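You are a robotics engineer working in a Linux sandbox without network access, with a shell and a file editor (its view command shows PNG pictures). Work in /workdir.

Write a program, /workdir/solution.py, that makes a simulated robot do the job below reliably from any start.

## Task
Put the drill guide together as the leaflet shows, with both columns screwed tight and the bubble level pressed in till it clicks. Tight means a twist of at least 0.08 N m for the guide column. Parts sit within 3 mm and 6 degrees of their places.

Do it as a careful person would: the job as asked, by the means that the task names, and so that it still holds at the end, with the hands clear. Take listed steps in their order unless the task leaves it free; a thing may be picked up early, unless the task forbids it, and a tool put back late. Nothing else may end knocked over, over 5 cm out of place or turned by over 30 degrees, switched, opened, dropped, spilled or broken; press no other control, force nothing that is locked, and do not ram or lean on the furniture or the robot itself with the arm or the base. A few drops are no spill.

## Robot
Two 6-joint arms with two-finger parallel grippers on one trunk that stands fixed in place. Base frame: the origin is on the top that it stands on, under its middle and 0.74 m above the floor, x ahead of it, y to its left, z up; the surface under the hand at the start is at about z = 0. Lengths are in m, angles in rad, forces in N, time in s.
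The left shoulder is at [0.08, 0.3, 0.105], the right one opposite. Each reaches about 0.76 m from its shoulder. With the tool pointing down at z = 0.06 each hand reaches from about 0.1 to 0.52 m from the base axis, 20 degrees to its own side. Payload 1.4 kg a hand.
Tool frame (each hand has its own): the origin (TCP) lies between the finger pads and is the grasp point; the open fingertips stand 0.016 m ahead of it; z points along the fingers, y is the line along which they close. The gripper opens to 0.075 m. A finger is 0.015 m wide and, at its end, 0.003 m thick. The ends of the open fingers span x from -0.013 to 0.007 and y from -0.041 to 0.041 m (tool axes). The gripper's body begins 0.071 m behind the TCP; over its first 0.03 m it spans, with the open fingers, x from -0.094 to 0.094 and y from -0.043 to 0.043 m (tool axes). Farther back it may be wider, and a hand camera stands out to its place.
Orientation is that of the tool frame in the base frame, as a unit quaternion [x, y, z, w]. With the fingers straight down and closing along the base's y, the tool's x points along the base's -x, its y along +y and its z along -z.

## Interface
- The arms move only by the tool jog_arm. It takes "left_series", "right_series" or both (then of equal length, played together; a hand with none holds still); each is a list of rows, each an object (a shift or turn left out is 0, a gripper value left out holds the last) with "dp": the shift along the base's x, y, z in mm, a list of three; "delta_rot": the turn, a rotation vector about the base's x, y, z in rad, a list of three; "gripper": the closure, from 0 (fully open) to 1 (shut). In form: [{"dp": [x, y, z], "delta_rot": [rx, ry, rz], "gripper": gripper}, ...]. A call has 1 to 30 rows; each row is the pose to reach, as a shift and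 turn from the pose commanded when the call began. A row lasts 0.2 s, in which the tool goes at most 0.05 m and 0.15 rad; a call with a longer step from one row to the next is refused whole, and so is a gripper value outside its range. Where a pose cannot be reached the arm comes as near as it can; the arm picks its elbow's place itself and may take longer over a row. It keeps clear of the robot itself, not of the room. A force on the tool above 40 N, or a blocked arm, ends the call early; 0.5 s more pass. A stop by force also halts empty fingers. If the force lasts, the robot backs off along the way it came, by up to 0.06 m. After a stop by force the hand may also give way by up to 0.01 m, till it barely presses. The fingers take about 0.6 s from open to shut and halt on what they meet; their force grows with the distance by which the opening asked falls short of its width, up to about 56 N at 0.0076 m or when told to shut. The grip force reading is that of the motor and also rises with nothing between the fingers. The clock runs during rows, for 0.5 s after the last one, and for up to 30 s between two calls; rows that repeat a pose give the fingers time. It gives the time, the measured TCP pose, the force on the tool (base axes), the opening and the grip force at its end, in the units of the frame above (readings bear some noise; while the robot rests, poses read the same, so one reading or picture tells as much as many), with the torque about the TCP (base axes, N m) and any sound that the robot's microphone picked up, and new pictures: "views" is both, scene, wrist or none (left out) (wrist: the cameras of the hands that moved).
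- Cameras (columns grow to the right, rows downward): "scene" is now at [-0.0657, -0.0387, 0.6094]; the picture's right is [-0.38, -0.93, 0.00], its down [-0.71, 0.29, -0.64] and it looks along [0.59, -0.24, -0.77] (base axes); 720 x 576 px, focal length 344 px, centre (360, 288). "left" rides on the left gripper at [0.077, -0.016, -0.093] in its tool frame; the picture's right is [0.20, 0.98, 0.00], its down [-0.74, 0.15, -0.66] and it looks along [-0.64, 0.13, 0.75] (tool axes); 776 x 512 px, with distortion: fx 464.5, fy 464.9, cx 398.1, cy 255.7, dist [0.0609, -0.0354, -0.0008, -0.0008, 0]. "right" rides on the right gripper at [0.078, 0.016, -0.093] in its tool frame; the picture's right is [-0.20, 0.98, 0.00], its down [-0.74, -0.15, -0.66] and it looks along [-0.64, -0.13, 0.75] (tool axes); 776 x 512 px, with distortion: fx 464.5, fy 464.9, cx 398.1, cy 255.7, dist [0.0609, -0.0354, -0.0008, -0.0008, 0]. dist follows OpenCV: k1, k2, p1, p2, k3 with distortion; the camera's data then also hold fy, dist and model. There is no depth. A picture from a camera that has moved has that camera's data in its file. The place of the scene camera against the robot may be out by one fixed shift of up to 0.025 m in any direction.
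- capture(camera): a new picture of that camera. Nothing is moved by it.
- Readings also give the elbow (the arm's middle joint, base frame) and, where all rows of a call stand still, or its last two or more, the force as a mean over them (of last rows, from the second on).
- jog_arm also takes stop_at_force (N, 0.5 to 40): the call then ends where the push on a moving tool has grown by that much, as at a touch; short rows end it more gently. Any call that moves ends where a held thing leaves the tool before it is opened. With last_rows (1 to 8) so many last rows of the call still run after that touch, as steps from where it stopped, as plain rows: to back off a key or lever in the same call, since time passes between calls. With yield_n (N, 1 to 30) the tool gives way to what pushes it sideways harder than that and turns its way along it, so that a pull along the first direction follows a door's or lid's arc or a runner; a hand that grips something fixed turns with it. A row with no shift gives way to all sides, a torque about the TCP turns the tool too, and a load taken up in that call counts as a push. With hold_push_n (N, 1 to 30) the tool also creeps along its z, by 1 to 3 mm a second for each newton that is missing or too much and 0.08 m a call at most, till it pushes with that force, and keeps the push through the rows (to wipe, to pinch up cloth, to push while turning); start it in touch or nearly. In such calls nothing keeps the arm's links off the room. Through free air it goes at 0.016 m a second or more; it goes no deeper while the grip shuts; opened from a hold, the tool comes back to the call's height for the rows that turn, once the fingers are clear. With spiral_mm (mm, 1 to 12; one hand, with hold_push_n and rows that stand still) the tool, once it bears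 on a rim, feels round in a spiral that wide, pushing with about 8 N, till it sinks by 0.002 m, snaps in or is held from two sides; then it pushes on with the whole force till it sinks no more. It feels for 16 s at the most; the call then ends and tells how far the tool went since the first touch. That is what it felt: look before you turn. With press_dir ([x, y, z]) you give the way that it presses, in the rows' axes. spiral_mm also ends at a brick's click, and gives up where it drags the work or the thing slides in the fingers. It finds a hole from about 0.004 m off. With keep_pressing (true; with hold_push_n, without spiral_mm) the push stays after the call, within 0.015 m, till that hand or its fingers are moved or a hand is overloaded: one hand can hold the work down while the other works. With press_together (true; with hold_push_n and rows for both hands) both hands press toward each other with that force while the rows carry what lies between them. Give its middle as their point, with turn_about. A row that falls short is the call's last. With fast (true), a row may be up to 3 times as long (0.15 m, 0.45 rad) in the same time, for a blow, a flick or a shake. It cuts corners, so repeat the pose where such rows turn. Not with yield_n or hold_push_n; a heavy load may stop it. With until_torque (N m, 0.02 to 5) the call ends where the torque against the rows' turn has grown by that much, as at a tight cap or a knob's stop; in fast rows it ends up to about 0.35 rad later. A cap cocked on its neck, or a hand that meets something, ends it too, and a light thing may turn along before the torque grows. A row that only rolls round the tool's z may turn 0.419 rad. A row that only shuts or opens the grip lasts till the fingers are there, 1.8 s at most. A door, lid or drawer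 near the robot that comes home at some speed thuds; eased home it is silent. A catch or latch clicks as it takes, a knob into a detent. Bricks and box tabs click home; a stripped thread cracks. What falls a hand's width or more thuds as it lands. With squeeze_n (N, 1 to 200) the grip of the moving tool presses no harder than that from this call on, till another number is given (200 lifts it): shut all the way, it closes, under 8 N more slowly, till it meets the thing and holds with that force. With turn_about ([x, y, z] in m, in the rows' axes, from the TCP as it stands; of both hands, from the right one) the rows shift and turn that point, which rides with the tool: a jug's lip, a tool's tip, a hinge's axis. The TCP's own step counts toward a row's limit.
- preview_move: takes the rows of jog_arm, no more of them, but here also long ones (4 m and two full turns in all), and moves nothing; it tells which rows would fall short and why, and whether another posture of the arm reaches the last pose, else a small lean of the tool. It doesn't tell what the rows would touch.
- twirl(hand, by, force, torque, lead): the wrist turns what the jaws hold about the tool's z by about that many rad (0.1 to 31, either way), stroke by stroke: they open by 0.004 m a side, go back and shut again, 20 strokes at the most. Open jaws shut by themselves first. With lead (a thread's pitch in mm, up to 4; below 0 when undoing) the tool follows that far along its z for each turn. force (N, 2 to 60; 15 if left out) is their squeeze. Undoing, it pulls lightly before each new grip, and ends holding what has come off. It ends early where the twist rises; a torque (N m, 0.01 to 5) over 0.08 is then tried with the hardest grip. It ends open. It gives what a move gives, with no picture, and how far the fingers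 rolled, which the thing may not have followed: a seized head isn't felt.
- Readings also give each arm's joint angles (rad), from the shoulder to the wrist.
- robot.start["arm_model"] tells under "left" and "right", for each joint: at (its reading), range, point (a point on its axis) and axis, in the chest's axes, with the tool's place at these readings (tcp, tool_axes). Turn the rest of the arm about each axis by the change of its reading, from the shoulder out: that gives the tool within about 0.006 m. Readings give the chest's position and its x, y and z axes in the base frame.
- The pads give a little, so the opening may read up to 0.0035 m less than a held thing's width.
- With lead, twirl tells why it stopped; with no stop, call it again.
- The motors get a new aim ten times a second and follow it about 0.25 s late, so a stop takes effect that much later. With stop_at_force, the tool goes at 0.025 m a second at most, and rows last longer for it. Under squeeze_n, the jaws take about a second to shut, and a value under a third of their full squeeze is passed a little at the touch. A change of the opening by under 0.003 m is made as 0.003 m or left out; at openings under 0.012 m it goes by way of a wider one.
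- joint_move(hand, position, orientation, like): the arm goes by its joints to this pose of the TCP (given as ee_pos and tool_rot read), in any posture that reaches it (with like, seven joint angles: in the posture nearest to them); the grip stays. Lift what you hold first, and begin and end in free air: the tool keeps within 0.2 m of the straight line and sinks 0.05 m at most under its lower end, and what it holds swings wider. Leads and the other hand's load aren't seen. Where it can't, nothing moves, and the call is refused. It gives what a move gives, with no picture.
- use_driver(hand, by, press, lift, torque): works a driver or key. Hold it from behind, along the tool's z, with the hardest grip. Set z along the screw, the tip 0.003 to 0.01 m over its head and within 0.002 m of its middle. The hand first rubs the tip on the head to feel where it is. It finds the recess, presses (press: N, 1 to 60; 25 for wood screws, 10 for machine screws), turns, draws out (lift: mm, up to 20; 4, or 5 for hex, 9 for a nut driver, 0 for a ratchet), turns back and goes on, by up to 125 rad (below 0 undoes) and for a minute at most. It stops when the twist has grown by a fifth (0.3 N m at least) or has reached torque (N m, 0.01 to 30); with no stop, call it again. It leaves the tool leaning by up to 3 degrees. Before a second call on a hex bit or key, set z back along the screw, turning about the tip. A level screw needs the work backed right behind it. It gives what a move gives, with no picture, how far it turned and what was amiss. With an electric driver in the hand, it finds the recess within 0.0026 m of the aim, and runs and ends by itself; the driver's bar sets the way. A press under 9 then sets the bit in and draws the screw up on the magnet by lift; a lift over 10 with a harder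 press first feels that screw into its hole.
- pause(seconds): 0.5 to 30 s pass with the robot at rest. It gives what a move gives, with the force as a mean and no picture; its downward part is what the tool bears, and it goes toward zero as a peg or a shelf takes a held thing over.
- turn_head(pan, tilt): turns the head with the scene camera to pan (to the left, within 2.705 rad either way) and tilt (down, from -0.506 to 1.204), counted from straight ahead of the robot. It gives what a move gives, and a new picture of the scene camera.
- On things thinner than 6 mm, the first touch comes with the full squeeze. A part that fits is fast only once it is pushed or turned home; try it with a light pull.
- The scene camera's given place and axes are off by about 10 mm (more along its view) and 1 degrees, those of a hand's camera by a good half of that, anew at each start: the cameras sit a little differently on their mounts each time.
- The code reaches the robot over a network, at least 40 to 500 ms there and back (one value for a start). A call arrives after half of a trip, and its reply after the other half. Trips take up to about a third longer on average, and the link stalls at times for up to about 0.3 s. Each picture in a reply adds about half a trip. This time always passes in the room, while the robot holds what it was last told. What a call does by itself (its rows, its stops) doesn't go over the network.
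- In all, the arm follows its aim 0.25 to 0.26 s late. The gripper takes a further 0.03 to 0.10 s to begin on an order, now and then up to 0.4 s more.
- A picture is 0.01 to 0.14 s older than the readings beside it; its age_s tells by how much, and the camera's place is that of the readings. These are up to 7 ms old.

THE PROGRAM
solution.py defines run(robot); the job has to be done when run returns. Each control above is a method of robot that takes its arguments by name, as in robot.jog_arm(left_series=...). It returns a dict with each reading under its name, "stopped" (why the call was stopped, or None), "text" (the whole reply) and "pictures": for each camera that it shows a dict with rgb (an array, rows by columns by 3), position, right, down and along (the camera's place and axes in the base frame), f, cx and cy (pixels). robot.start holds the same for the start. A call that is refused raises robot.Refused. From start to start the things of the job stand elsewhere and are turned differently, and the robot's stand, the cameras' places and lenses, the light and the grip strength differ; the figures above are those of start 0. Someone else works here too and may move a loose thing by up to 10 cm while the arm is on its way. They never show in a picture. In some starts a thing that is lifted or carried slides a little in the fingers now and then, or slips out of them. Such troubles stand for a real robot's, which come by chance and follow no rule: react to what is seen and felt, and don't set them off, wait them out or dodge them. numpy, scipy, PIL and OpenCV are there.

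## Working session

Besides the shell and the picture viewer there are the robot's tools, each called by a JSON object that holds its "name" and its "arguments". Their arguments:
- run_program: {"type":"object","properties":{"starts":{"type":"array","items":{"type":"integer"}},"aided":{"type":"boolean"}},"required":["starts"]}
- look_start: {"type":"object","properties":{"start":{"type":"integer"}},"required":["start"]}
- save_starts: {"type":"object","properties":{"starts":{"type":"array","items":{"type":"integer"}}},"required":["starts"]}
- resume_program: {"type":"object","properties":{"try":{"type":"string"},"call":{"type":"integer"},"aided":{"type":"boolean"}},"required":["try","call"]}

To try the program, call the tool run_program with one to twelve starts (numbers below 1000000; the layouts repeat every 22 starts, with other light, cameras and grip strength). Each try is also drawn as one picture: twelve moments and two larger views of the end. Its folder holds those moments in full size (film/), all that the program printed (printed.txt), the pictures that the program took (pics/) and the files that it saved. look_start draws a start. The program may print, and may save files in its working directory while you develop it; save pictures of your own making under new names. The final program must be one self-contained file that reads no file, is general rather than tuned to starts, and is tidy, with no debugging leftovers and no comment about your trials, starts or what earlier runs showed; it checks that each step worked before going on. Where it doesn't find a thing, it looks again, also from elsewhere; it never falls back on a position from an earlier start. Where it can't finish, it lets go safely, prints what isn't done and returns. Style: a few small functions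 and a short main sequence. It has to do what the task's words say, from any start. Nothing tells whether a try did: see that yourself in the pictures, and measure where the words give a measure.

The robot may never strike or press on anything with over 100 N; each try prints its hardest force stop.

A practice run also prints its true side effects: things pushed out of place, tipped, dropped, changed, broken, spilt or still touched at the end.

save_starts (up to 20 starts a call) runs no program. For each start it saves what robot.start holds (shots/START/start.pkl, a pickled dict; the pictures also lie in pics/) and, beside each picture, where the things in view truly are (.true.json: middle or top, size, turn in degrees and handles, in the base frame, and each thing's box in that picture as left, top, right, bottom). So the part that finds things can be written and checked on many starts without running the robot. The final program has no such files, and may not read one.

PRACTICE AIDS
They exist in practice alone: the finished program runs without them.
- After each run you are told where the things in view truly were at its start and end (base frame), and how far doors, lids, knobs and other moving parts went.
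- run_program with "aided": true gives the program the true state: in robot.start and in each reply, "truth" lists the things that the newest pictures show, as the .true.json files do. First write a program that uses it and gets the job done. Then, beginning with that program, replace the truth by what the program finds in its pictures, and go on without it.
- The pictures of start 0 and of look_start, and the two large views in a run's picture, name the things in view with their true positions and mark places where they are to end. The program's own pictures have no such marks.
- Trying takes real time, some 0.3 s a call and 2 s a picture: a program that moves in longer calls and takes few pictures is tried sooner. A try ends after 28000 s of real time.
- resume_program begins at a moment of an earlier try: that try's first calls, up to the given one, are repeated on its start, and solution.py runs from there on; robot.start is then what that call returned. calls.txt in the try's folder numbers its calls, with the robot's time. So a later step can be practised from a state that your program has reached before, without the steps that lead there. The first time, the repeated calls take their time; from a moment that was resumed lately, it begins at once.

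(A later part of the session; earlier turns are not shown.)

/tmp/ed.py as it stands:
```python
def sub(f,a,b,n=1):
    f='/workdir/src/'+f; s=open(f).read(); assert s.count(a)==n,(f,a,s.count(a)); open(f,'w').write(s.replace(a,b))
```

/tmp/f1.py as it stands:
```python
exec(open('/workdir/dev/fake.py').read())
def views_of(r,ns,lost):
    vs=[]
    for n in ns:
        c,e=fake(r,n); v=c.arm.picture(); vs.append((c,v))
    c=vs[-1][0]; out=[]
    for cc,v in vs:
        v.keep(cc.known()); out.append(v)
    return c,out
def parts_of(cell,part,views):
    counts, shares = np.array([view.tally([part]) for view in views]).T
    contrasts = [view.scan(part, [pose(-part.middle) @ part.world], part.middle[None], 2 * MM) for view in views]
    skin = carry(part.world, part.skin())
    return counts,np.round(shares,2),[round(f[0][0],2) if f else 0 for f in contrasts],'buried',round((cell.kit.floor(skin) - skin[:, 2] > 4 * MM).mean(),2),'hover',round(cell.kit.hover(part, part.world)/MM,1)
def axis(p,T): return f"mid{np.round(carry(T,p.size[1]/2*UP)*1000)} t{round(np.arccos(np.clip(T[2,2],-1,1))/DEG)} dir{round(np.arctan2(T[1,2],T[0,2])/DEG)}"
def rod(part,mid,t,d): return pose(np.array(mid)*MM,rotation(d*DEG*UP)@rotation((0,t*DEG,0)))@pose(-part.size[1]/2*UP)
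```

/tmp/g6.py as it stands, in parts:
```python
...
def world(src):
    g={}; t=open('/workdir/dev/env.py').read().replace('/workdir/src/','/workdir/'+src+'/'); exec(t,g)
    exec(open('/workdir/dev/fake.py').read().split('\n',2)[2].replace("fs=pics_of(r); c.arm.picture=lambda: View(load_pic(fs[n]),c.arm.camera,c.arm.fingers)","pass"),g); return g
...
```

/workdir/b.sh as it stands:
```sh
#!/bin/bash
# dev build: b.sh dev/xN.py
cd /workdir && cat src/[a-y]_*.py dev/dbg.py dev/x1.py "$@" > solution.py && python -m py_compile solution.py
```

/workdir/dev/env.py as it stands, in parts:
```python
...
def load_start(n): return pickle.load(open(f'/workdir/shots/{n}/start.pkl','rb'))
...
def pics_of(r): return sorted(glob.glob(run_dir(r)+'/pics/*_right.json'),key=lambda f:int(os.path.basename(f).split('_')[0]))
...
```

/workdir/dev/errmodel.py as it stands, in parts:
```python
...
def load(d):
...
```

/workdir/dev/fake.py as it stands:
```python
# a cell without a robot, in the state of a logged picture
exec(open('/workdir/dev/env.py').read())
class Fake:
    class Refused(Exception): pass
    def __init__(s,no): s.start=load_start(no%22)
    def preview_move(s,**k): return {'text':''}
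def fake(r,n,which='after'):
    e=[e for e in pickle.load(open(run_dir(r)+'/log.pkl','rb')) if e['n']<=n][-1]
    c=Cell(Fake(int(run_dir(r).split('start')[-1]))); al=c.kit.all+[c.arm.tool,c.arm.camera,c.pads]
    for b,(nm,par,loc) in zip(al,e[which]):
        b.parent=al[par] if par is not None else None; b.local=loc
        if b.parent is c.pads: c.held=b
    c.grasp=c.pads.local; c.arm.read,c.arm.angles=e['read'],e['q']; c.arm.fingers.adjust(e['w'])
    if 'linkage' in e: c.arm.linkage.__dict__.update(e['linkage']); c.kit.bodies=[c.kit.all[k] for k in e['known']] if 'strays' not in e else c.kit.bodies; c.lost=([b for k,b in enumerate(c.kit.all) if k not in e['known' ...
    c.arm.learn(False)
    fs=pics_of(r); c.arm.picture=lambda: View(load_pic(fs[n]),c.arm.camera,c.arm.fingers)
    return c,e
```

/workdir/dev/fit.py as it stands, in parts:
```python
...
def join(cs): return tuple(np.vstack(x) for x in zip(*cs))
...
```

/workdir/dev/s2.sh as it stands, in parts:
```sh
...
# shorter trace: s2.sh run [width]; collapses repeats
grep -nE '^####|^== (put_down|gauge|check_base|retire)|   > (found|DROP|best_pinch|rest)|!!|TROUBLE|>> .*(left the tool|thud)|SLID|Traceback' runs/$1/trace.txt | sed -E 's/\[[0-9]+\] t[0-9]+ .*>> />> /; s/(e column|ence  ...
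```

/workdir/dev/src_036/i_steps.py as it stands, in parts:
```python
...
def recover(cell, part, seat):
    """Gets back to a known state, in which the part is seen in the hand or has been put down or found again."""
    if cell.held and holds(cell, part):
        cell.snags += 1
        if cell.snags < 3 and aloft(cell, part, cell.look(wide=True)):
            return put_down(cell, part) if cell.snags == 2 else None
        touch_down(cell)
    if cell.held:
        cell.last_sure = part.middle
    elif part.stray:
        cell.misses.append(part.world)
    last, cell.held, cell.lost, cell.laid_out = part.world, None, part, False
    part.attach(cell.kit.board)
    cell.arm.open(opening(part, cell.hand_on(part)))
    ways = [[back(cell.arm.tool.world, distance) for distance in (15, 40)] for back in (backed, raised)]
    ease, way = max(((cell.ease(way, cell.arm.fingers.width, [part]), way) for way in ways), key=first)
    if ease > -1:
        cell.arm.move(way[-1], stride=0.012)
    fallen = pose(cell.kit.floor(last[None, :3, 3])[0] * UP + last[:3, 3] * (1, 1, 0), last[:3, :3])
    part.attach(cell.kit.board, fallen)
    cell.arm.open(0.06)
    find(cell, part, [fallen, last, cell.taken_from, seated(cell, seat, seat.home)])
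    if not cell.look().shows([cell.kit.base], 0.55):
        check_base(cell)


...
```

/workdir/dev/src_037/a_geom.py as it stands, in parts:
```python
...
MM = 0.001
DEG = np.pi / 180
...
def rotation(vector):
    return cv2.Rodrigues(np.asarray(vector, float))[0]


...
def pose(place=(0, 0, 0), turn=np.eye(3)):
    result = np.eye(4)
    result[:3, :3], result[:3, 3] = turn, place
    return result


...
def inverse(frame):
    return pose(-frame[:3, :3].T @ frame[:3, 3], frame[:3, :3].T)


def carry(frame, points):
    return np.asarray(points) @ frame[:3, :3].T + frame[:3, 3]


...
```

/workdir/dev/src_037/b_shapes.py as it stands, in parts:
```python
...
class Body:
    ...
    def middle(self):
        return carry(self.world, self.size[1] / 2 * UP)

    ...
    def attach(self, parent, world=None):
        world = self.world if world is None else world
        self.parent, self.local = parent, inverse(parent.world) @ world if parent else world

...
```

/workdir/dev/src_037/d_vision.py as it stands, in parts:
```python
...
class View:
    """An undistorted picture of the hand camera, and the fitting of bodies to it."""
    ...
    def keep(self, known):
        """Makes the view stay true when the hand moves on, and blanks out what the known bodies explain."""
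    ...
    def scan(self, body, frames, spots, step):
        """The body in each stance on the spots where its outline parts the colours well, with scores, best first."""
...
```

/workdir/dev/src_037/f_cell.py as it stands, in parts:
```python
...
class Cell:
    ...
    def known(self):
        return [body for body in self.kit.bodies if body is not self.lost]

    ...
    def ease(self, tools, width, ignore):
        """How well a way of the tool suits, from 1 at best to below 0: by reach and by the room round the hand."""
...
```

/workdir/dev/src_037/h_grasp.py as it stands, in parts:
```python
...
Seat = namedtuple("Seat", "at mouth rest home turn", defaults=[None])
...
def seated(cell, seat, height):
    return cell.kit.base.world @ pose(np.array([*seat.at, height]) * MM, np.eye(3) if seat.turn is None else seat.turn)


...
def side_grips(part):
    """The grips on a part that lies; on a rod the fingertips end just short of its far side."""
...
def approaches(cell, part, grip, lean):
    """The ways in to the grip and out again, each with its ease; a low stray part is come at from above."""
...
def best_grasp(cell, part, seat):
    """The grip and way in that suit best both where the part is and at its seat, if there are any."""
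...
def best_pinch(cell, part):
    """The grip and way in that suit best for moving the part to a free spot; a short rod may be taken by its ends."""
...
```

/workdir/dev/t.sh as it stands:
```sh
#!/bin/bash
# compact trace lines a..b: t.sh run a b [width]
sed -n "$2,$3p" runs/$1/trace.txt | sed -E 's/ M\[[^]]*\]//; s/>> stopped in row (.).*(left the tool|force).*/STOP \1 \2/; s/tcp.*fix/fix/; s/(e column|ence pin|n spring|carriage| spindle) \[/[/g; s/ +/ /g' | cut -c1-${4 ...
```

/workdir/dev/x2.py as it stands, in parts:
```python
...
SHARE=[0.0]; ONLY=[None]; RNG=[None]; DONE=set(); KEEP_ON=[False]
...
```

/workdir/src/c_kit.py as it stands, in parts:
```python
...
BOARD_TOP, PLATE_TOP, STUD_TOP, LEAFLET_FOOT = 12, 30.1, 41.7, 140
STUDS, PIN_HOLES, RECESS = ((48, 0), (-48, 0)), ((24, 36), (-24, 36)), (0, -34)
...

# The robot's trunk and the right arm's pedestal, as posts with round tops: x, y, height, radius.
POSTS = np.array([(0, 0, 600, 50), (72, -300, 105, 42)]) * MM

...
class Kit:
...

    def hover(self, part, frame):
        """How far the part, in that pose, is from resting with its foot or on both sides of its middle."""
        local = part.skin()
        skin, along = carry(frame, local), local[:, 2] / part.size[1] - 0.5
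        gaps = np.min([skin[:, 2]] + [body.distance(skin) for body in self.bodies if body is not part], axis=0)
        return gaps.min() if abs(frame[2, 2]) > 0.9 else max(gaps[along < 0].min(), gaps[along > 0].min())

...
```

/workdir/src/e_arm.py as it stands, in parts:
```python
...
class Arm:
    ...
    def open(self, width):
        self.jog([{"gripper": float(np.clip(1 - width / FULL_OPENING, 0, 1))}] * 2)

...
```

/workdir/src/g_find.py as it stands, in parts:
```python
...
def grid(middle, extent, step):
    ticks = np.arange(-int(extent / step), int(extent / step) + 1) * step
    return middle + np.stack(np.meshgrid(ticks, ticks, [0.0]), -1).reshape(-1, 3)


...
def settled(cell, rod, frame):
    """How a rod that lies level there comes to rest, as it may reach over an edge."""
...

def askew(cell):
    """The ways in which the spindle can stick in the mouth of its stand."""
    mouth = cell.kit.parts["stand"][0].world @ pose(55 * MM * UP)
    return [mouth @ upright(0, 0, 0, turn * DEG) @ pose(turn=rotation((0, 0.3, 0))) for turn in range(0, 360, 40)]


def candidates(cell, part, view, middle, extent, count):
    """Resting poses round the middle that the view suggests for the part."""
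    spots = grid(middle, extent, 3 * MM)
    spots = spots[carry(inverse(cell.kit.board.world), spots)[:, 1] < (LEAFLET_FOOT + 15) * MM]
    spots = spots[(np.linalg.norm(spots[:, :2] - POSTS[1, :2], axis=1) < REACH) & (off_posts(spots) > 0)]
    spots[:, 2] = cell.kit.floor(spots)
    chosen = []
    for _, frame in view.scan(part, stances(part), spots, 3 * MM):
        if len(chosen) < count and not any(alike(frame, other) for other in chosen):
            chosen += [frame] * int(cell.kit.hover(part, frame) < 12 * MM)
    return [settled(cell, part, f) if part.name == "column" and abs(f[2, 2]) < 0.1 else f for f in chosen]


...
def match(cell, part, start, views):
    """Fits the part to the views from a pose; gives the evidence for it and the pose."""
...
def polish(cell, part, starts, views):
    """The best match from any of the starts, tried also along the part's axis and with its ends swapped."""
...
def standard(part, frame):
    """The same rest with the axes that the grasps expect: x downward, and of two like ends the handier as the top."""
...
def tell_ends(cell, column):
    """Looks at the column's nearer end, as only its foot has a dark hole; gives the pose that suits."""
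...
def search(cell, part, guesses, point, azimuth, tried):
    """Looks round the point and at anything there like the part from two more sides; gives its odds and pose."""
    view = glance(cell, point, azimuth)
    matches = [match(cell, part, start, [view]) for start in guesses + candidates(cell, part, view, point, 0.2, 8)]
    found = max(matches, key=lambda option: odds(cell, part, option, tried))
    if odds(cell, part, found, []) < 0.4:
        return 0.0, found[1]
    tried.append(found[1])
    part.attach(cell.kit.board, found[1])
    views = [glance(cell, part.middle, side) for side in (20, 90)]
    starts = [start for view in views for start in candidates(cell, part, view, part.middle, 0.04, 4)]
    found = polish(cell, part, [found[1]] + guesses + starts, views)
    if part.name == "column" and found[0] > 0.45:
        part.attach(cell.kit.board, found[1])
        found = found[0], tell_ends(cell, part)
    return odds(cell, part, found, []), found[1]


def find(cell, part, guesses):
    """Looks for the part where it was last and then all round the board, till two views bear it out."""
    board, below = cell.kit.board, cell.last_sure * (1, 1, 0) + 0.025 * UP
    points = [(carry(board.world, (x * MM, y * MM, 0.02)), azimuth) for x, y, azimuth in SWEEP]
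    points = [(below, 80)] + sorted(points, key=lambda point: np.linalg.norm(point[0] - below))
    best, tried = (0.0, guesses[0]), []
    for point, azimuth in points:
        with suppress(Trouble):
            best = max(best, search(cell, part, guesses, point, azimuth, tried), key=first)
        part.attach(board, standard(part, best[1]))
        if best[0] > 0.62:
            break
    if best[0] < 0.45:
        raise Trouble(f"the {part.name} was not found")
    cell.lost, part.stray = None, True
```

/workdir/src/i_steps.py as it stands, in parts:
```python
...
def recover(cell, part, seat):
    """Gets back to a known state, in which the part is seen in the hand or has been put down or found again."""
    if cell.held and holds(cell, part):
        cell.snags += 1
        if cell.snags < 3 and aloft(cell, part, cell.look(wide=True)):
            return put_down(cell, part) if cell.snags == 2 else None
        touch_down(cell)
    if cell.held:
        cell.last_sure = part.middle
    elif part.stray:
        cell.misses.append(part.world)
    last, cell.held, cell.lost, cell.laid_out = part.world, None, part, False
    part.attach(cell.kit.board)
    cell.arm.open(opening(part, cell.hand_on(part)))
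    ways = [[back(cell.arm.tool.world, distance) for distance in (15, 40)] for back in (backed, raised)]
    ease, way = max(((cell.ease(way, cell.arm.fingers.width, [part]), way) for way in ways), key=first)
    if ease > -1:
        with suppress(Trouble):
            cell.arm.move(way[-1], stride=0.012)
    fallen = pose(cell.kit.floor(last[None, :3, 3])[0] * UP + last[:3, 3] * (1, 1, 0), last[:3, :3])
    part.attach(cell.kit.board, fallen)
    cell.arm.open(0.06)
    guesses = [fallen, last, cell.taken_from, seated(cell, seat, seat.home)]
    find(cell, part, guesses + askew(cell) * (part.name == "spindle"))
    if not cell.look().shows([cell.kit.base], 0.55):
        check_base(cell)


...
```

View /tmp/m.png

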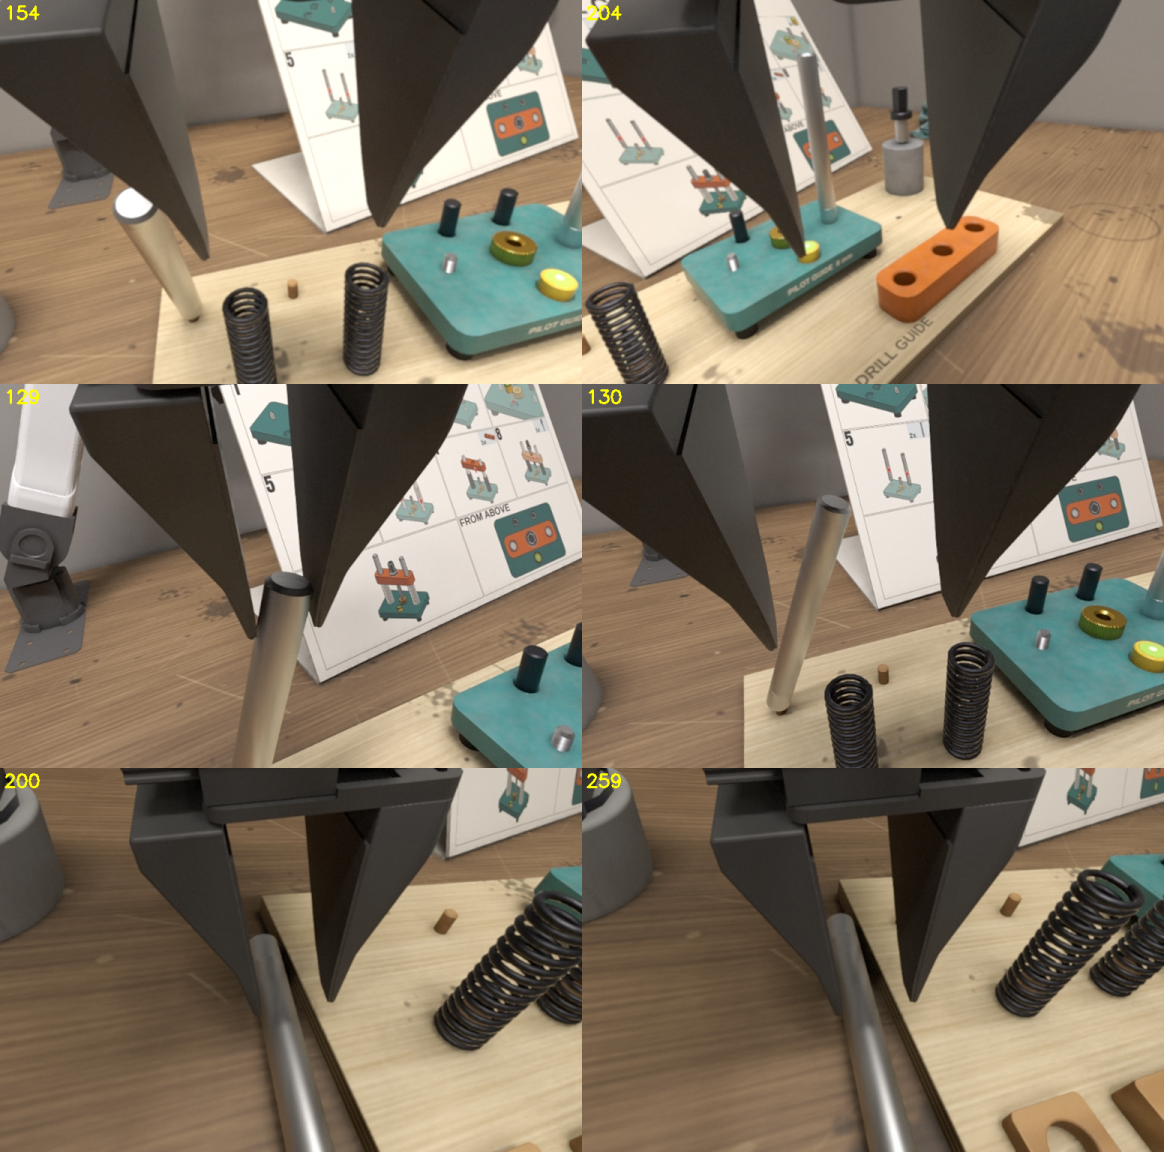

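```bash
cd /workdir; cp -r src dev/src_039; python3 - <<'E'
exec(open('/tmp/ed.py').read())
sub('c_kit.py','''
# The robot's trunk and''','''
# Where a dropped part can stick with its foot and lean: on a peg or a stud, or in the mouth of the stand.
PERCHES = {"column": [(-150, 65, 23), (-225, 65, 23), (48, 30, 53), (-48, 30, 53)], "spindle": [(200, 68, 67)]}

# The robot's trunk and''')
sub('c_kit.py','''    def hover(self, part, frame):
        """How far the part, in that pose, is from resting with its foot or on both sides of its middle."""
''','''    def perches(self, part, point, within):
        """The part's perches near the point."""
        perches = carry(self.board.world, np.reshape(PERCHES.get(part.name, []), (-1, 3)) * MM)
        return perches[np.linalg.norm(perches - point, axis=1) < within]

    def hover(self, part, frame):
        """How far the part, in that pose, is from resting with its foot or on both sides of its middle."""
        if frame[2, 2] > 0.6 and len(self.perches(part, frame[:3, 3], 8 * MM)):
            return 0.0
''')
s=open('src/g_find.py').read(); a=s.index('def askew'); b=s.index('def candidates')
open('src/g_find.py','w').write(s[:a]+'''def askew(part, view, perches):
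    """The ways of leaning from a perch that the view suggests most."""
    frames = [pose(turn=rotation(lean)) for lean in grid(0, 0.75, 0.07) if np.linalg.norm(lean) < 0.8]
    return [frame for _, frame in view.scan(part, frames, perches, 3 * MM)[:3]]


'''+s[b:])
sub('g_find.py','''    return [settled(cell, part, f) if part.name == "column" and abs(f[2, 2]) < 0.1 else f for f in chosen]
''','''    chosen = [settled(cell, part, f) if part.name == "column" and abs(f[2, 2]) < 0.1 else f for f in chosen]
    return chosen + askew(part, view, cell.kit.perches(part, middle, extent + 0.05))
''')
sub('g_find.py','''        found = found[0], tell_ends(cell, part)
''','''        with suppress(Trouble):
            found = found[0], tell_ends(cell, part)
''')
sub('i_steps.py','''    guesses = [fallen, last, cell.taken_from, seated(cell, seat, seat.home)]
    find(cell, part, guesses + askew(cell) * (part.name == "spindle"))
''','''    find(cell, part, [fallen, last, cell.taken_from, seated(cell, seat, seat.home)])
''')
E
cat > /tmp/g8.py <<'E'
exec(open('/tmp/f1.py').read())
import time
def whole(r,n0,ns,point):
    t=time.time(); c,vs=views_of(r,(n0,)+ns,None); p=c.lost
    k=askew(p,vs[0],c.kit.perches(p,np.array(point)*MM,0.25)); print('askew',round(time.time()-t,1),[axis(p,f) for f in k])
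    m=[match(c,p,s,vs[:1]) for s in candidates(c,p,vs[0],np.array(point)*MM,0.2,8)]; print([round(x[0],2) for x in m])
    s,f=max(m,key=first); p.attach(c.kit.board,f); print(r,n0,round(s,2),axis(p,f),'foot',np.round(carry(inverse(c.kit.board.world),f[:3,3])*1000),end=' -> ')
    if ns:
        st=[x for v in vs[1:] for x in candidates(c,p,v,p.middle,0.04,4)]
        s,f=polish(c,p,[f]+st,vs[1:]); print(round(s,2),axis(p,f),end=' ')
    p.attach(c.kit.board,standard(p,f)); c.lost=None; p.stray=True; g=best_grasp(c,p,Seat(STUDS[1],STUD_TOP,36,36)); o='grasp'
    if not g: g=best_pinch(c,p); o='pinch'
    T=p.world@g[1]; print(o,g[0].point[2],'tilt',round(np.arccos(-T[2][2,2])/DEG),'az',round(np.arctan2(T[2][1,2],T[2][0,2])/DEG),'ease',round(c.ease(list(T),0.028,[p]),2),round(time.time()-t))
if __name__=='__main__':
    whole('039_start118',154,(159,160),(229,-41,25)); whole('039_start119',130,(),(224,-66,25)); whole('037_start112',77,(78,79),(254,-78,25))
E
python3 /tmp/g8.py 2>&1 | sed 's/np.float64//g'
```

```text
askew 2.9 ['mid[ 327. -122.  113.] t37 dir-131', 'mid[471. -58. 111.] t40 dir66', 'mid[187. -68.  87.] t32 dir-90']
[(0.49), (0.33), (0.31), (0.33), (0.04), (0.51), (0.11), (0.46), (0.31), (0.39), (0.65)]
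039_start118 154 0.65 mid[184. -63.  85.] t30 dir-94 foot [-225.   68.   20.] -> 0.55 mid[171. -73.  84.] t38 dir-110 grasp 72.5 tilt 59 az 79 ease 0.96 51
askew 2.4 ['mid[202. -79.  92.] t23 dir-45', 'mid[207. -69.  93.] t22 dir-22', 'mid[197. -89.  90.] t27 dir-63']
[(0.53), (0.33), (0.35), (0.44), (0.38), (0.01), (0.23), (0.28), (0.82), (0.68), (0.6)]
039_start119 130 0.82 mid[204. -74.  92.] t22 dir-34 foot [-225.   66.   22.] -> grasp 72.5 tilt 7 az 64 ease 1 40
askew 2.9 ['mid[ 243. -111.   89.] t29 dir-106', 'mid[ 243. -107.   91.] t25 dir-108', 'mid[334. -92. 122.] t23 dir135']
[(0.21), (0.24), (0.38), (0.42), (0.4), (0.44), (0.42), (0.25), (0.36), (0.73), (0.42)]
037_start112 77 0.73 mid[ 244. -107.   92.] t26 dir-106 foot [-150.   66.   24.] -> 0.67 mid[ 242. -105.   85.] t27 dir-112 grasp 72.5 tilt 47 az 83 ease 1 50
```

```bash
cd /workdir; cat > /tmp/g9.py <<'E'
exec(open('/tmp/f1.py').read())
import time
r='036_start105'; P=load_start(105%22)['pictures']['right']; P0=json.load(open(pics_of('037_start105')[3]))
def view(n):
    c,e=fake(r,n); im=cv2.imread(f'runs/{r}/v{n}.jpg')[::-1,::-1,::-1]; im=(255*(im/255.)**(1/0.7)).astype(np.uint8).copy()
    v=View({**{k:P0[k] for k in('f','fy','cx','cy')},'rgb':im},c.arm.camera,c.arm.fingers); return c,v
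vs=[view(n) for n in (221,222,223)]; c=vs[-1][0]
for cc,v in vs: v.keep(cc.known())
vs=[v for _,v in vs]; p=c.lost; t=time.time()
k=askew(p,vs[0],c.kit.perches(p,np.array((600,-60,25))*MM,0.25)); print([axis(p,f) for f in k])
m=[match(c,p,s,vs[:1]) for s in candidates(c,p,vs[0],np.array((600,-60,25))*MM,0.2,8)]; print([round(x[0],2) for x in m])
s,f=max(m,key=first); p.attach(c.kit.board,f); print(round(s,2),axis(p,f))
st=[x for v in vs[1:] for x in candidates(c,p,v,p.middle,0.04,4)]
s,f=polish(c,p,[f]+st,vs[1:]); print(round(s,2),axis(p,f),'foot',np.round(carry(inverse(c.kit.board.world),f[:3,3])*1000),round(time.time()-t)); print([ (x['centre'],x.get('tilt')) for x in fake(r,223)[1]['truth'] if 'spindle' in x['name']])
E
python3 /tmp/g9.py 2>&1 | sed 's/np.float64//g' | tail; awk 'length>120 {print FILENAME": "FNR}' src/*.py
```

```text
['mid[619. -66. 128.] t17 dir-14', 'mid[623. -57. 126.] t20 dir11', 'mid[615. -70. 128.] t14 dir-34']
[(0.47), (0.52), (0.7), (0.51), (0.47), (0.34), (0.47), (0.5), (0.76), (0.77), (0.77)]
0.77 mid[626. -54. 126.] t20 dir4
0.64 mid[624. -56. 125.] t23 dir12 foot [199.  68.  66.] 68
[([0.623, -0.063, 0.126], 23)]
```

```bash
cd /workdir; cat > dev/x10.py <<'E'
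SHARE[0]=0.7; KEEP_ON[0]=True; ONLY[0]=('column',); CAP[0]=6000
_steps=steps
def steps(c): return _steps(c)[:8]
E
./b.sh dev/x2.py dev/x10.py && echo built
```

```text
built
```

{"name": "run_program", "arguments": {"starts": [114,118,119,121,122,123,124,125], "aided": true}}

```text
start 114: the program ran to its end; ended at 1680 s after 669 calls; force stops 0; side effects: none; picture: runs/040_start114/film.png
truly, at the start (base frame, m): drill guide base middle [0.403, -0.122, 0.033], turned -1.0 degrees; guide bushing middle [0.185, -0.208, 0.026], turned -1.0 degrees; fence pin middle [0.237, -0.209, 0.033], turned -1.0 degrees; fence pin middle [0.283, -0.211, 0.033], turned -1.0 degrees; return spring middle [0.214, -0.145, 0.047], turned -1.0 degrees; return spring middle [0.279, -0.146, 0.047], turned -1.0 degrees; guide carriage middle [0.582, -0.168, 0.024], turned -1.0 degrees; drill spindle middle [0.603, -0.088, 0.079], turned -1.0 degrees; bubble level middle [0.54, -0.223, 0.02], turned -1.0 degrees; guide column middle [0.179, -0.081, 0.087], turned -1.0 degrees; guide column middle [0.254, -0.083, 0.087], turned -1.0 degrees; drill guide leaflet middle [0.442, 0.156, 0.133], turned 4.0 degrees; drill guide parts board middle [0.402, -0.152, 0.013], turned -1.0 degrees; bit stand middle [0.604, -0.089, 0.043], turned -1.0 degrees
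truly, at the end (base frame, m): drill guide base middle [0.403, -0.122, 0.033], turned -1.0 degrees; guide bushing middle [0.403, -0.122, 0.041], turned -15.0 degrees; fence pin middle [0.379, -0.086, 0.049], turned -11.0 degrees; fence pin middle [0.427, -0.087, 0.049], turned -11.0 degrees; return spring middle [0.215, -0.145, 0.047], turned -1.0 degrees; return spring middle [0.28, -0.147, 0.047], turned -2.0 degrees; guide carriage middle [0.484, -0.229, 0.024], turned -2.0 degrees; drill spindle middle [0.604, -0.088, 0.079], turned -2.0 degrees; bubble level middle [0.402, -0.156, 0.044], turned -1.0 degrees; guide column middle [0.355, -0.121, 0.117], turned 142.0 degrees; guide column middle [0.45, -0.123, 0.117], turned -113.0 degrees; drill guide leaflet middle [0.442, 0.156, 0.133], turned 4.0 degrees; drill guide parts board middle [0.402, -0.152, 0.013], turned -2.0 degrees; bit stand middle [0.604, -0.089, 0.043], turned -2.0 degrees
real 3471 cpu 905 pics 223

start 118: the program ran to its end; ended at 1399 s after 651 calls; force stops 0; side effects: none; picture: runs/040_start118/film.png
truly, at the start (base frame, m): drill guide base middle [0.404, -0.096, 0.033], turned -4.0 degrees; guide bushing middle [0.183, -0.172, 0.026], turned -4.0 degrees; fence pin middle [0.235, -0.176, 0.033], turned -4.0 degrees; fence pin middle [0.281, -0.179, 0.033], turned -4.0 degrees; return spring middle [0.215, -0.11, 0.047], turned -4.0 degrees; return spring middle [0.28, -0.115, 0.047], turned -4.0 degrees; guide carriage middle [0.581, -0.151, 0.024], turned -4.0 degrees; drill spindle middle [0.607, -0.072, 0.079], turned -4.0 degrees; bubble level middle [0.537, -0.204, 0.02], turned -4.0 degrees; guide column middle [0.183, -0.045, 0.087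], turned -4.0 degrees; guide column middle [0.257, -0.05, 0.087], turned -4.0 degrees; drill guide leaflet middle [0.508, 0.154, 0.133], turned 10.0 degrees; drill guide parts board middle [0.402, -0.126, 0.013], turned -4.0 degrees; bit stand middle [0.607, -0.073, 0.043], turned -4.0 degrees
truly, at the end (base frame, m): drill guide base middle [0.405, -0.096, 0.033], turned -4.0 degrees; guide bushing middle [0.405, -0.095, 0.041], turned -75.0 degrees; fence pin middle [0.383, -0.058, 0.049], turned -14.0 degrees; fence pin middle [0.431, -0.061, 0.049], turned -13.0 degrees; return spring middle [0.215, -0.109, 0.047], turned -4.0 degrees; return spring middle [0.28, -0.114, 0.047], turned -8.0 degrees; guide carriage middle [0.482, -0.207, 0.024], turned -4.0 degrees; drill spindle middle [0.607, -0.072, 0.079], turned -4.0 degrees; bubble level middle [0.403, -0.13, 0.044], turned -13.0 degrees; guide column middle [0.357, -0.092, 0.117], turned -10.0 degrees; guide column middle [0.453, -0.099, 0.117], turned -44.0 degrees; drill guide leaflet middle [0.508, 0.155, 0.133], turned 10.0 degrees; drill guide parts board middle [0.403, -0.125, 0.013], turned -4.0 degrees; bit stand middle [0.607, -0.072, 0.043], turned -4.0 degrees
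real 2563 cpu 329 pics 213

start 119: the program ran to its end; ended at 1213 s after 672 calls; force stops 0; side effects: none; picture: runs/040_start119/film.png
truly, at the start (base frame, m): drill guide base middle [0.405, -0.109, 0.033], turned -1.0 degrees; guide bushing middle [0.188, -0.196, 0.026], turned -1.0 degrees; fence pin middle [0.24, -0.197, 0.033], turned -1.0 degrees; fence pin middle [0.286, -0.198, 0.033], turned -1.0 degrees; return spring middle [0.216, -0.133, 0.047], turned -1.0 degrees; return spring middle [0.281, -0.134, 0.047], turned -1.0 degrees; guide carriage middle [0.584, -0.155, 0.024], turned -1.0 degrees; drill spindle middle [0.605, -0.074, 0.079], turned -1.0 degrees; bubble level middle [0.543, -0.21, 0.02], turned -1.0 degrees; guide column middle [0.181, -0.069, 0.087], turned -1.0 degrees; guide column middle [0.256, -0.071, 0.087], turned -1.0 degrees; drill guide leaflet middle [0.491, 0.137, 0.133], turned 4.0 degrees; drill guide parts board middle [0.404, -0.139, 0.013], turned -1.0 degrees; bit stand middle [0.606, -0.075, 0.043], turned -1.0 degrees
truly, at the end (base frame, m): drill guide base middle [0.405, -0.109, 0.033], turned -1.0 degrees; guide bushing middle [0.405, -0.109, 0.041], turned -72.0 degrees; fence pin middle [0.382, -0.073, 0.049], turned -10.0 degrees; fence pin middle [0.43, -0.074, 0.049], turned -11.0 degrees; return spring middle [0.217, -0.133, 0.047], turned -1.0 degrees; return spring middle [0.282, -0.134, 0.047], turned -1.0 degrees; guide carriage middle [0.488, -0.215, 0.024], turned -1.0 degrees; drill spindle middle [0.606, -0.074, 0.079], turned -1.0 degrees; bubble level middle [0.405, -0.143, 0.044], turned -1.0 degrees; guide column middle [0.357, -0.108, 0.117],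 turned 82.0 degrees; guide column middle [0.453, -0.11, 0.117], turned -33.0 degrees; drill guide leaflet middle [0.491, 0.137, 0.133], turned 4.0 degrees; drill guide parts board middle [0.405, -0.139, 0.013], turned -1.0 degrees; bit stand middle [0.606, -0.075, 0.043], turned -1.0 degrees
real 2370 cpu 381 pics 219

start 121: the program ran to its end; ended at 2256 s after 568 calls; force stops 0; side effects: none; picture: runs/040_start121/film.png
truly, at the start (base frame, m): drill guide base middle [0.401, -0.097, 0.033], turned 3.0 degrees; guide bushing middle [0.191, -0.2, 0.026], turned 3.0 degrees; fence pin middle [0.243, -0.197, 0.033], turned 3.0 degrees; fence pin middle [0.289, -0.195, 0.033], turned 3.0 degrees; return spring middle [0.215, -0.135, 0.047], turned 3.0 degrees; return spring middle [0.28, -0.131, 0.047], turned 3.0 degrees; guide carriage middle [0.583, -0.13, 0.024], turned 3.0 degrees; drill spindle middle [0.599, -0.048, 0.079], turned 3.0 degrees; bubble level middle [0.546, -0.188, 0.02], turned 3.0 degrees; guide column middle [0.175, -0.074, 0.087], turned 3.0 degrees; guide column middle [0.25, -0.07, 0.087], turned 3.0 degrees; drill guide leaflet middle [0.417, 0.161, 0.133], turned -5.0 degrees; drill guide parts board middle [0.403, -0.127, 0.013], turned 3.0 degrees; bit stand middle [0.599, -0.049, 0.043], turned 3.0 degrees
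truly, at the end (base frame, m): drill guide base middle [0.401, -0.097, 0.033], turned 3.0 degrees; guide bushing middle [0.401, -0.097, 0.041], turned 4.0 degrees; fence pin middle [0.375, -0.062, 0.049], turned 2.0 degrees; fence pin middle [0.423, -0.059, 0.049], turned 3.0 degrees; return spring middle [0.215, -0.135, 0.047], turned 3.0 degrees; return spring middle [0.28, -0.131, 0.047], turned 3.0 degrees; guide carriage middle [0.492, -0.197, 0.024], turned 3.0 degrees; drill spindle middle [0.599, -0.048, 0.079], turned 3.0 degrees; bubble level middle [0.403, -0.131, 0.044], turned 3.0 degrees; guide column middle [0.046, -0.032, 0.008], turned 129.0 degrees; guide column middle [0.449, -0.094, 0.117], turned -16.0 degrees; drill guide leaflet middle [0.417, 0.161, 0.133], turned -5.0 degrees; drill guide parts board middle [0.403, -0.127, 0.013], turned 3.0 degrees; bit stand middle [0.599, -0.049, 0.043], turned 3.0 degrees
column : the hand has no room at the column
real 3972 cpu 1556 pics 208

start 122: the program ran to its end; ended at 1219 s after 605 calls; force stops 0; side effects: none; picture: runs/040_start122/film.png
truly, at the start (base frame, m): drill guide base middle [0.405, -0.116, 0.033], turned -1.0 degrees; guide bushing middle [0.188, -0.203, 0.026], turned -1.0 degrees; fence pin middle [0.24, -0.204, 0.033], turned -1.0 degrees; fence pin middle [0.286, -0.205, 0.033], turned -1.0 degrees; return spring middle [0.216, -0.139, 0.047], turned -1.0 degrees; return spring middle [0.281, -0.141, 0.047], turned -1.0 degrees; guide carriage middle [0.584, -0.163, 0.024], turned -1.0 degrees; drill spindle middle [0.606, -0.083, 0.079], turned -1.0 degrees; bubble level middle [0.543, -0.218, 0.02], turned -1.0 degrees; guide column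 middle [0.181, -0.075, 0.087], turned -1.0 degrees; guide column middle [0.256, -0.077, 0.087], turned -1.0 degrees; drill guide parts board middle [0.404, -0.146, 0.013], turned -1.0 degrees; drill guide leaflet middle [0.503, 0.13, 0.133], turned 5.0 degrees; bit stand middle [0.606, -0.083, 0.043], turned -1.0 degrees
truly, at the end (base frame, m): drill guide base middle [0.405, -0.116, 0.033], turned -1.0 degrees; guide bushing middle [0.405, -0.117, 0.041], turned -11.0 degrees; fence pin middle [0.382, -0.08, 0.049], turned -12.0 degrees; fence pin middle [0.43, -0.081, 0.049], turned -11.0 degrees; return spring middle [0.217, -0.139, 0.047], turned -1.0 degrees; return spring middle [0.281, -0.141, 0.047], turned -4.0 degrees; guide carriage middle [0.487, -0.223, 0.024], turned -2.0 degrees; drill spindle middle [0.606, -0.083, 0.079], turned -1.0 degrees; bubble level middle [0.405, -0.15, 0.044], turned 9.0 degrees; guide column middle [0.357, -0.115, 0.117], turned -10.0 degrees; guide column middle [0.453, -0.117, 0.117], turned 41.0 degrees; drill guide parts board middle [0.405, -0.146, 0.013], turned -1.0 degrees; drill guide leaflet middle [0.503, 0.13, 0.133], turned 5.0 degrees; bit stand middle [0.606, -0.083, 0.043], turned -1.0 degrees
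real 2386 cpu 379 pics 191

start 123: the program ran to its end; ended at 1121 s after 594 calls; force stops 0; side effects: none; picture: runs/040_start123/film.png
truly, at the start (base frame, m): drill guide base middle [0.411, -0.103, 0.033], turned -1.0 degrees; guide bushing middle [0.195, -0.193, 0.026], turned -1.0 degrees; fence pin middle [0.247, -0.193, 0.033], turned -1.0 degrees; fence pin middle [0.293, -0.194, 0.033], turned -1.0 degrees; return spring middle [0.223, -0.129, 0.047], turned -1.0 degrees; return spring middle [0.288, -0.13, 0.047], turned -1.0 degrees; guide carriage middle [0.591, -0.147, 0.024], turned -1.0 degrees; drill spindle middle [0.611, -0.066, 0.079], turned -1.0 degrees; bubble level middle [0.55, -0.202, 0.02], turned -1.0 degrees; guide column middle [0.186, -0.066, 0.087], turned -1.0 degrees; guide column middle [0.261, -0.066, 0.087], turned -1.0 degrees; drill guide leaflet middle [0.472, 0.121, 0.133], turned -2.0 degrees; drill guide parts board middle [0.411, -0.133, 0.013], turned -1.0 degrees; bit stand middle [0.612, -0.067, 0.043], turned -1.0 degrees
truly, at the end (base frame, m): drill guide base middle [0.411, -0.103, 0.033], turned 0.0 degrees; guide bushing middle [0.411, -0.103, 0.041], turned -71.0 degrees; fence pin middle [0.388, -0.067, 0.049], turned -11.0 degrees; fence pin middle [0.436, -0.067, 0.049], turned -10.0 degrees; return spring middle [0.223, -0.129, 0.047], turned -1.0 degrees; return spring middle [0.287, -0.13, 0.047], turned -2.0 degrees; guide carriage middle [0.496, -0.208, 0.024], turned -1.0 degrees; drill spindle middle [0.611, -0.067, 0.079], turned -1.0 degrees; bubble level middle [0.411, -0.137, 0.044], turned 2.0 degrees; guide column middle [0.363, -0.103, 0.117], turned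 -5.0 degrees; guide column middle [0.459, -0.104, 0.117], turned -141.0 degrees; drill guide leaflet middle [0.472, 0.121, 0.133], turned -2.0 degrees; drill guide parts board middle [0.411, -0.133, 0.013], turned -1.0 degrees; bit stand middle [0.612, -0.067, 0.043], turned -1.0 degrees
real 2153 cpu 381 pics 189

start 124: the program ran to its end; ended at 1225 s after 626 calls; force stops 0; side effects: none; picture: runs/040_start124/film.png
truly, at the start (base frame, m): drill guide base middle [0.404, -0.11, 0.033], turned 3.0 degrees; guide bushing middle [0.195, -0.215, 0.026], turned 3.0 degrees; fence pin middle [0.247, -0.212, 0.033], turned 3.0 degrees; fence pin middle [0.292, -0.209, 0.033], turned 3.0 degrees; return spring middle [0.218, -0.149, 0.047], turned 3.0 degrees; return spring middle [0.283, -0.145, 0.047], turned 3.0 degrees; guide carriage middle [0.586, -0.142, 0.024], turned 3.0 degrees; drill spindle middle [0.602, -0.06, 0.079], turned 3.0 degrees; bubble level middle [0.549, -0.2, 0.02], turned 3.0 degrees; guide column middle [0.177, -0.088, 0.087], turned 3.0 degrees; guide column middle [0.252, -0.084, 0.087], turned 3.0 degrees; drill guide leaflet middle [0.428, 0.162, 0.133], turned 16.0 degrees; drill guide parts board middle [0.406, -0.14, 0.013], turned 3.0 degrees; bit stand middle [0.602, -0.061, 0.043], turned 3.0 degrees
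truly, at the end (base frame, m): drill guide base middle [0.404, -0.111, 0.033], turned 3.0 degrees; guide bushing middle [0.404, -0.11, 0.041], turned 4.0 degrees; fence pin middle [0.378, -0.076, 0.049], turned -4.0 degrees; fence pin middle [0.426, -0.074, 0.049], turned 3.0 degrees; return spring middle [0.218, -0.149, 0.047], turned 3.0 degrees; return spring middle [0.283, -0.145, 0.047], turned 3.0 degrees; guide carriage middle [0.495, -0.211, 0.024], turned 3.0 degrees; drill spindle middle [0.602, -0.061, 0.079], turned 3.0 degrees; bubble level middle [0.406, -0.145, 0.044], turned 0.0 degrees; guide column middle [0.356, -0.114, 0.117], turned 43.0 degrees; guide column middle [0.452, -0.108, 0.117], turned -60.0 degrees; drill guide leaflet middle [0.428, 0.162, 0.133], turned 16.0 degrees; drill guide parts board middle [0.406, -0.14, 0.013], turned 3.0 degrees; bit stand middle [0.602, -0.061, 0.043], turned 3.0 degrees
real 2486 cpu 453 pics 201

start 125: the program ran to its end; ended at 886 s after 518 calls; force stops 0; side effects: none; picture: runs/040_start125/film.png
truly, at the start (base frame, m): drill guide base middle [0.403, -0.115, 0.033], turned 0.0 degrees; guide bushing middle [0.187, -0.206, 0.026], turned 0.0 degrees; fence pin middle [0.239, -0.206, 0.033], turned 0.0 degrees; fence pin middle [0.285, -0.206, 0.033], turned 0.0 degrees; return spring middle [0.215, -0.142, 0.047], turned 0.0 degrees; return spring middle [0.28, -0.142, 0.047], turned 0.0 degrees; guide carriage middle [0.582, -0.158, 0.024], turned 0.0 degrees; drill spindle middle [0.603, -0.077, 0.079], turned 0.0 degrees; bubble level middle [0.542, -0.213, 0.02], turned 0.0 degrees; guide column middle [0.178, -0.079, 0.087], turned 0.0 degrees; guide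 column middle [0.253, -0.079, 0.087], turned 0.0 degrees; drill guide leaflet middle [0.423, 0.176, 0.133], turned -3.0 degrees; drill guide parts board middle [0.403, -0.145, 0.013], turned 0.0 degrees; bit stand middle [0.603, -0.078, 0.043], turned 0.0 degrees
truly, at the end (base frame, m): drill guide base middle [0.403, -0.115, 0.033], turned 0.0 degrees; guide bushing middle [0.403, -0.116, 0.041], turned 0.0 degrees; fence pin middle [0.379, -0.079, 0.049], turned -1.0 degrees; fence pin middle [0.427, -0.079, 0.049], turned 0.0 degrees; return spring middle [0.215, -0.142, 0.047], turned 0.0 degrees; return spring middle [0.28, -0.142, 0.047], turned 0.0 degrees; guide carriage middle [0.488, -0.22, 0.024], turned 0.0 degrees; drill spindle middle [0.603, -0.077, 0.079], turned 0.0 degrees; bubble level middle [0.403, -0.149, 0.044], turned -1.0 degrees; guide column middle [0.355, -0.115, 0.117], turned 2.0 degrees; guide column middle [0.451, -0.115, 0.117], turned -6.0 degrees; drill guide leaflet middle [0.423, 0.176, 0.133], turned -3.0 degrees; drill guide parts board middle [0.403, -0.145, 0.013], turned 0.0 degrees; bit stand middle [0.603, -0.078, 0.043], turned 0.0 degrees
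real 1716 cpu 175 pics 158
```

```bash
cd /workdir; cp dev/final_a.py solution.py; cp -r src dev/src_040; for s in 114 118 119 121 122 123 124 125; do echo == $s; grep -E '   > (found|DROP|best_pinch)|!!|TROUBLE|thud|left the tool' runs/040_start$s/trace.txt | sed -E 's/\[[0-9]+\] t[0-9]+ .*>> />> /; s/ +/ /g; s/ TRUE.*//' | cut -c1-90 | head -16; done
```

```text
== 114
 > DROP mid[266. -93. 152.] t0 dir167 w 0.0
 > found mid[ 234. -178. 25.] t86 dir-129
 > best_pinch at 65 az 49 lean 55 tool tilt 36 cpu 12.5
 > DROP mid[224. -95. 135.] t0 dir-178 w 0.0
 > found mid[ 201. -166. 26.] t87 dir-74
 > best_pinch at 85 az -73 lean 55 tool tilt 33 cpu 16.5
== 118
 > DROP mid[259. -46. 168.] t1 dir-80 w 0.0
 > found mid[331. 20. 6.] t91 dir-173
 > best_pinch at 105 az 9 lean 55 tool tilt 35 cpu 9.4
 > best_pinch at 45 az -101 lean 125 tool tilt 55 cpu 11.2
 > best_pinch at 65 az -56 lean 55 tool tilt 36 cpu 26.1
== 119
 > DROP mid[259. -64. 164.] t1 dir-81 w 15.2
 > found mid[257. -63. 87.] t0 dir-44
 > DROP mid[248. -72. 142.] t2 dir-83 w 20.3
 > found mid[271. -81. 36.] t102 dir164
 > best_pinch at 65 az -19 lean 55 tool tilt 48 cpu 21.0
 > best_pinch at 45 az -109 lean 125 tool tilt 55 cpu 13.7
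 > best_pinch at 65 az 51 lean 90 tool tilt 0 cpu 14.3
 > best_pinch at 65 az -68 lean 55 tool tilt 35 cpu 33.2
== 121
 > DROP mid[176. -64. 168.] t1 dir-122 w 0.0
 > found mid[ 51. -18. 6.] t90 dir-143
 !! best_pinch the hand has no room at the column
 > found mid[ 51. -19. 6.] t90 dir-143
 !! best_pinch the hand has no room at the column
 > found mid[ 51. -19. 7.] t90 dir-143
 !! best_pinch the hand has no room at the column
 > found mid[ 50. -19. 6.] t90 dir-143
 !! best_pinch the hand has no room at the column
 > found mid[ 52. -19. 7.] t89 dir-142
 !! best_pinch the hand has no room at the column
TROUBLE the hand has no room at the column
== 122
 > DROP mid[279. -92. 142.] t0 dir-14 w 0.0
 > found mid[ 293. -118. 18.] t91 dir-65
 > best_pinch at 65 az 114 lean 90 tool tilt 1 cpu 13.3
 > best_pinch at 105 az 55 lean 55 tool tilt 40 cpu 23.9
 > DROP mid[193. -87. 153.] t3 dir-16 w 15.3
 > found mid[181. -84. 85.] t0 dir-28
== 123
 !! pick the level is not where it should be
 > found mid[ 541. -205. 20.] t0 dir-165
 > DROP mid[321. -74. 143.] t1 dir-107 w 0.0
 > found mid[ 313. -122. 18.] t91 dir-59
 > best_pinch at 125 az -60 lean 90 tool tilt 1 cpu 11.8
 > best_pinch at 65 az -70 lean 55 tool tilt 35 cpu 29.4
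== 124
 > DROP mid[253. -73. 148.] t1 dir-119 w 0.0
 > found mid[ 187. -122. 19.] t90 dir-136
 > best_pinch at 125 az 44 lean 70 tool tilt 36 cpu 12.5
 > best_pinch at 65 az 56 lean 55 tool tilt 37 cpu 29.8
 > DROP mid[178. -73. 167.] t1 dir-135 w 0.0
 > found mid[154. -98. 91.] t26 dir-134
== 125
 > DROP mid[176. -87. 169.] t1 dir-132 w 0.0
 > found mid[176. -89. 87.] t0 dir-52
```

```bash
cd /workdir; n=$(grep -n "best_pinch the hand has no room" runs/040_start121/trace.txt | head -1 | cut -d: -f1); dev/t.sh 040_start121 $((n-14)) $n 200; cat > /tmp/h1.py <<'E'
exec(open('/tmp/f1.py').read())
import sys
c,e=fake('040_start121',int(sys.argv[1])); c.lost=None; p=c.kit.parts['column'][1]; p.stray=True; print(axis(p,p.world))
for grip in side_grips(p):
    row=[]
    for lean in (-145,-125,-110,-90,-70,-55,-40,40,55,70,90,110,125,145):
        o=approaches(c,p,grip,lean)
        row.append(f'{lean}:{max(o,key=first)[0]:.1f}' if o else '-')
    print(grip.point[2],np.round(carry(p.world,np.array(grip.point)*MM)*1000),' '.join(row))
E
k=$(head -$n runs/040_start121/trace.txt | grep "^  pic" | tail -1 | sed -E 's/^  pic([0-9]+).*/\1/'); echo pic $k; python3 /tmp/h1.py $k
```

```text
 [392] t1121 n7 dp[ 47. -63.8 -104.5] dr[-13.4 15.9 9.7] -> [468. -49.9 151.1] F[0.7 0.2 1.1] w60.1 gf0.1
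 pic133 find fix[ 1.9 -1.1 -0.6] boar41/1.00 base15/1.00 colu89/0.99 stan48/1.00
 > polish 0.41 mid[523. 24. 37.] t104 dir137
 route [array([ 516., -119., 202.]), array([ 554., -213., 180.])] cpu 0.5
 [394] t1139 n5 dp[ 48.5 -64.2 53. ] dr[ 7.2 -11.1 -22.7] -> [ 516.1 -113.7 202.5] F[3.6 1.3 2. ] w60.1 gf0.1
 [395] t1142 n6 dp[ 42.1 -93.2 -20.7] dr[-0.6 2.6 -2.3] -> [ 557.2 -207.1 181.9] F[7.8 0.8 3.3] w60.1 gf0.0
 pic134 find fix[ 0.8 -2. -0.6] boar42/0.98 stan84/1.00 spin96/0.71
 > found mid[ 51. -18. 6.] t90 dir-143 TRUE [ 46. -32. 8.] y129.0 t90 | [449. -94. 117.] y-16.0 t0 cpu 550
 pic135 find fix[ 0.2 -0. 0.2] boar42/0.98 stan84/0.99 spin96/0.77
== check_base
 route [array([ 407., -163., 150.])] cpu 0.1
 [398] t1165 n10 dp[-149.5 46.4 -30. ] dr[-9.8 6.3 59.6] -> [ 410.2 -161.3 152.8] F[2.9 0.9 1.2] w60.1 gf0.1
 pic136 check_base fix[0.2 1.4 1. ] boar47/1.00 base196/0.94 bush72/1.00 pin54/0.96 pin41/1.00 leve69/1.00 colu226/0.84 spri22/0.95 carr91/1.00 stan116/0.93 spin68/0.81
 > best_grasp none
 !! best_pinch the hand has no room at the column
pic 136
mid[ 51. -18.   6.] t90 dir-143
65 [ 59. -12.   6.] -145:-9.0 -125:-5.2 -110:-3.8 -90:-2.8 -70:-3.6 -55:-4.4 -40:-5.9 40:-10.9 55:-10.6 70:-8.3 90:-9.1 110:-9.1 125:-9.1 145:-9.1
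45 [75.  0.  6.] -145:-9.0 -125:-8.9 -110:-5.3 -90:-2.4 -70:-2.4 -55:-3.1 -40:-3.2 40:-5.6 55:-6.1 70:-4.0 90:-6.4 110:-9.1 125:-9.1 145:-9.1
85 [ 43. -24.   6.] -145:-9.0 -125:-8.4 -110:-8.8 -90:-9.0 -70:-9.0 -55:-8.7 -40:-9.3 40:-12.4 55:-11.0 70:-9.9 90:-9.2 110:-9.1 125:-9.1 145:-9.1
105 [ 27. -36.   6.] -145:-9.0 -125:-9.2 -110:-9.3 -90:-10.6 -70:-10.7 -55:-10.8 -40:-10.9 40:-11.0 55:-10.9 70:-10.8 90:-9.4 110:-9.1 125:-9.1 145:-9.1
125 [ 11. -48.   6.] -145:-9.0 -125:-9.2 -110:-9.3 -90:-8.7 -70:-8.5 -55:-8.3 -40:-8.1 40:-8.2 55:-8.4 70:-8.8 90:-9.0 110:-9.1 125:-9.1 145:-9.1
25 [91. 12.  6.] -145:-9.0 -125:-9.0 -110:-9.2 -90:-7.4 -70:-7.1 -55:-6.7 -40:-7.0 40:-7.0 55:-6.9 70:-9.0 90:-9.1 110:-9.1 125:-9.1 145:-9.1
```

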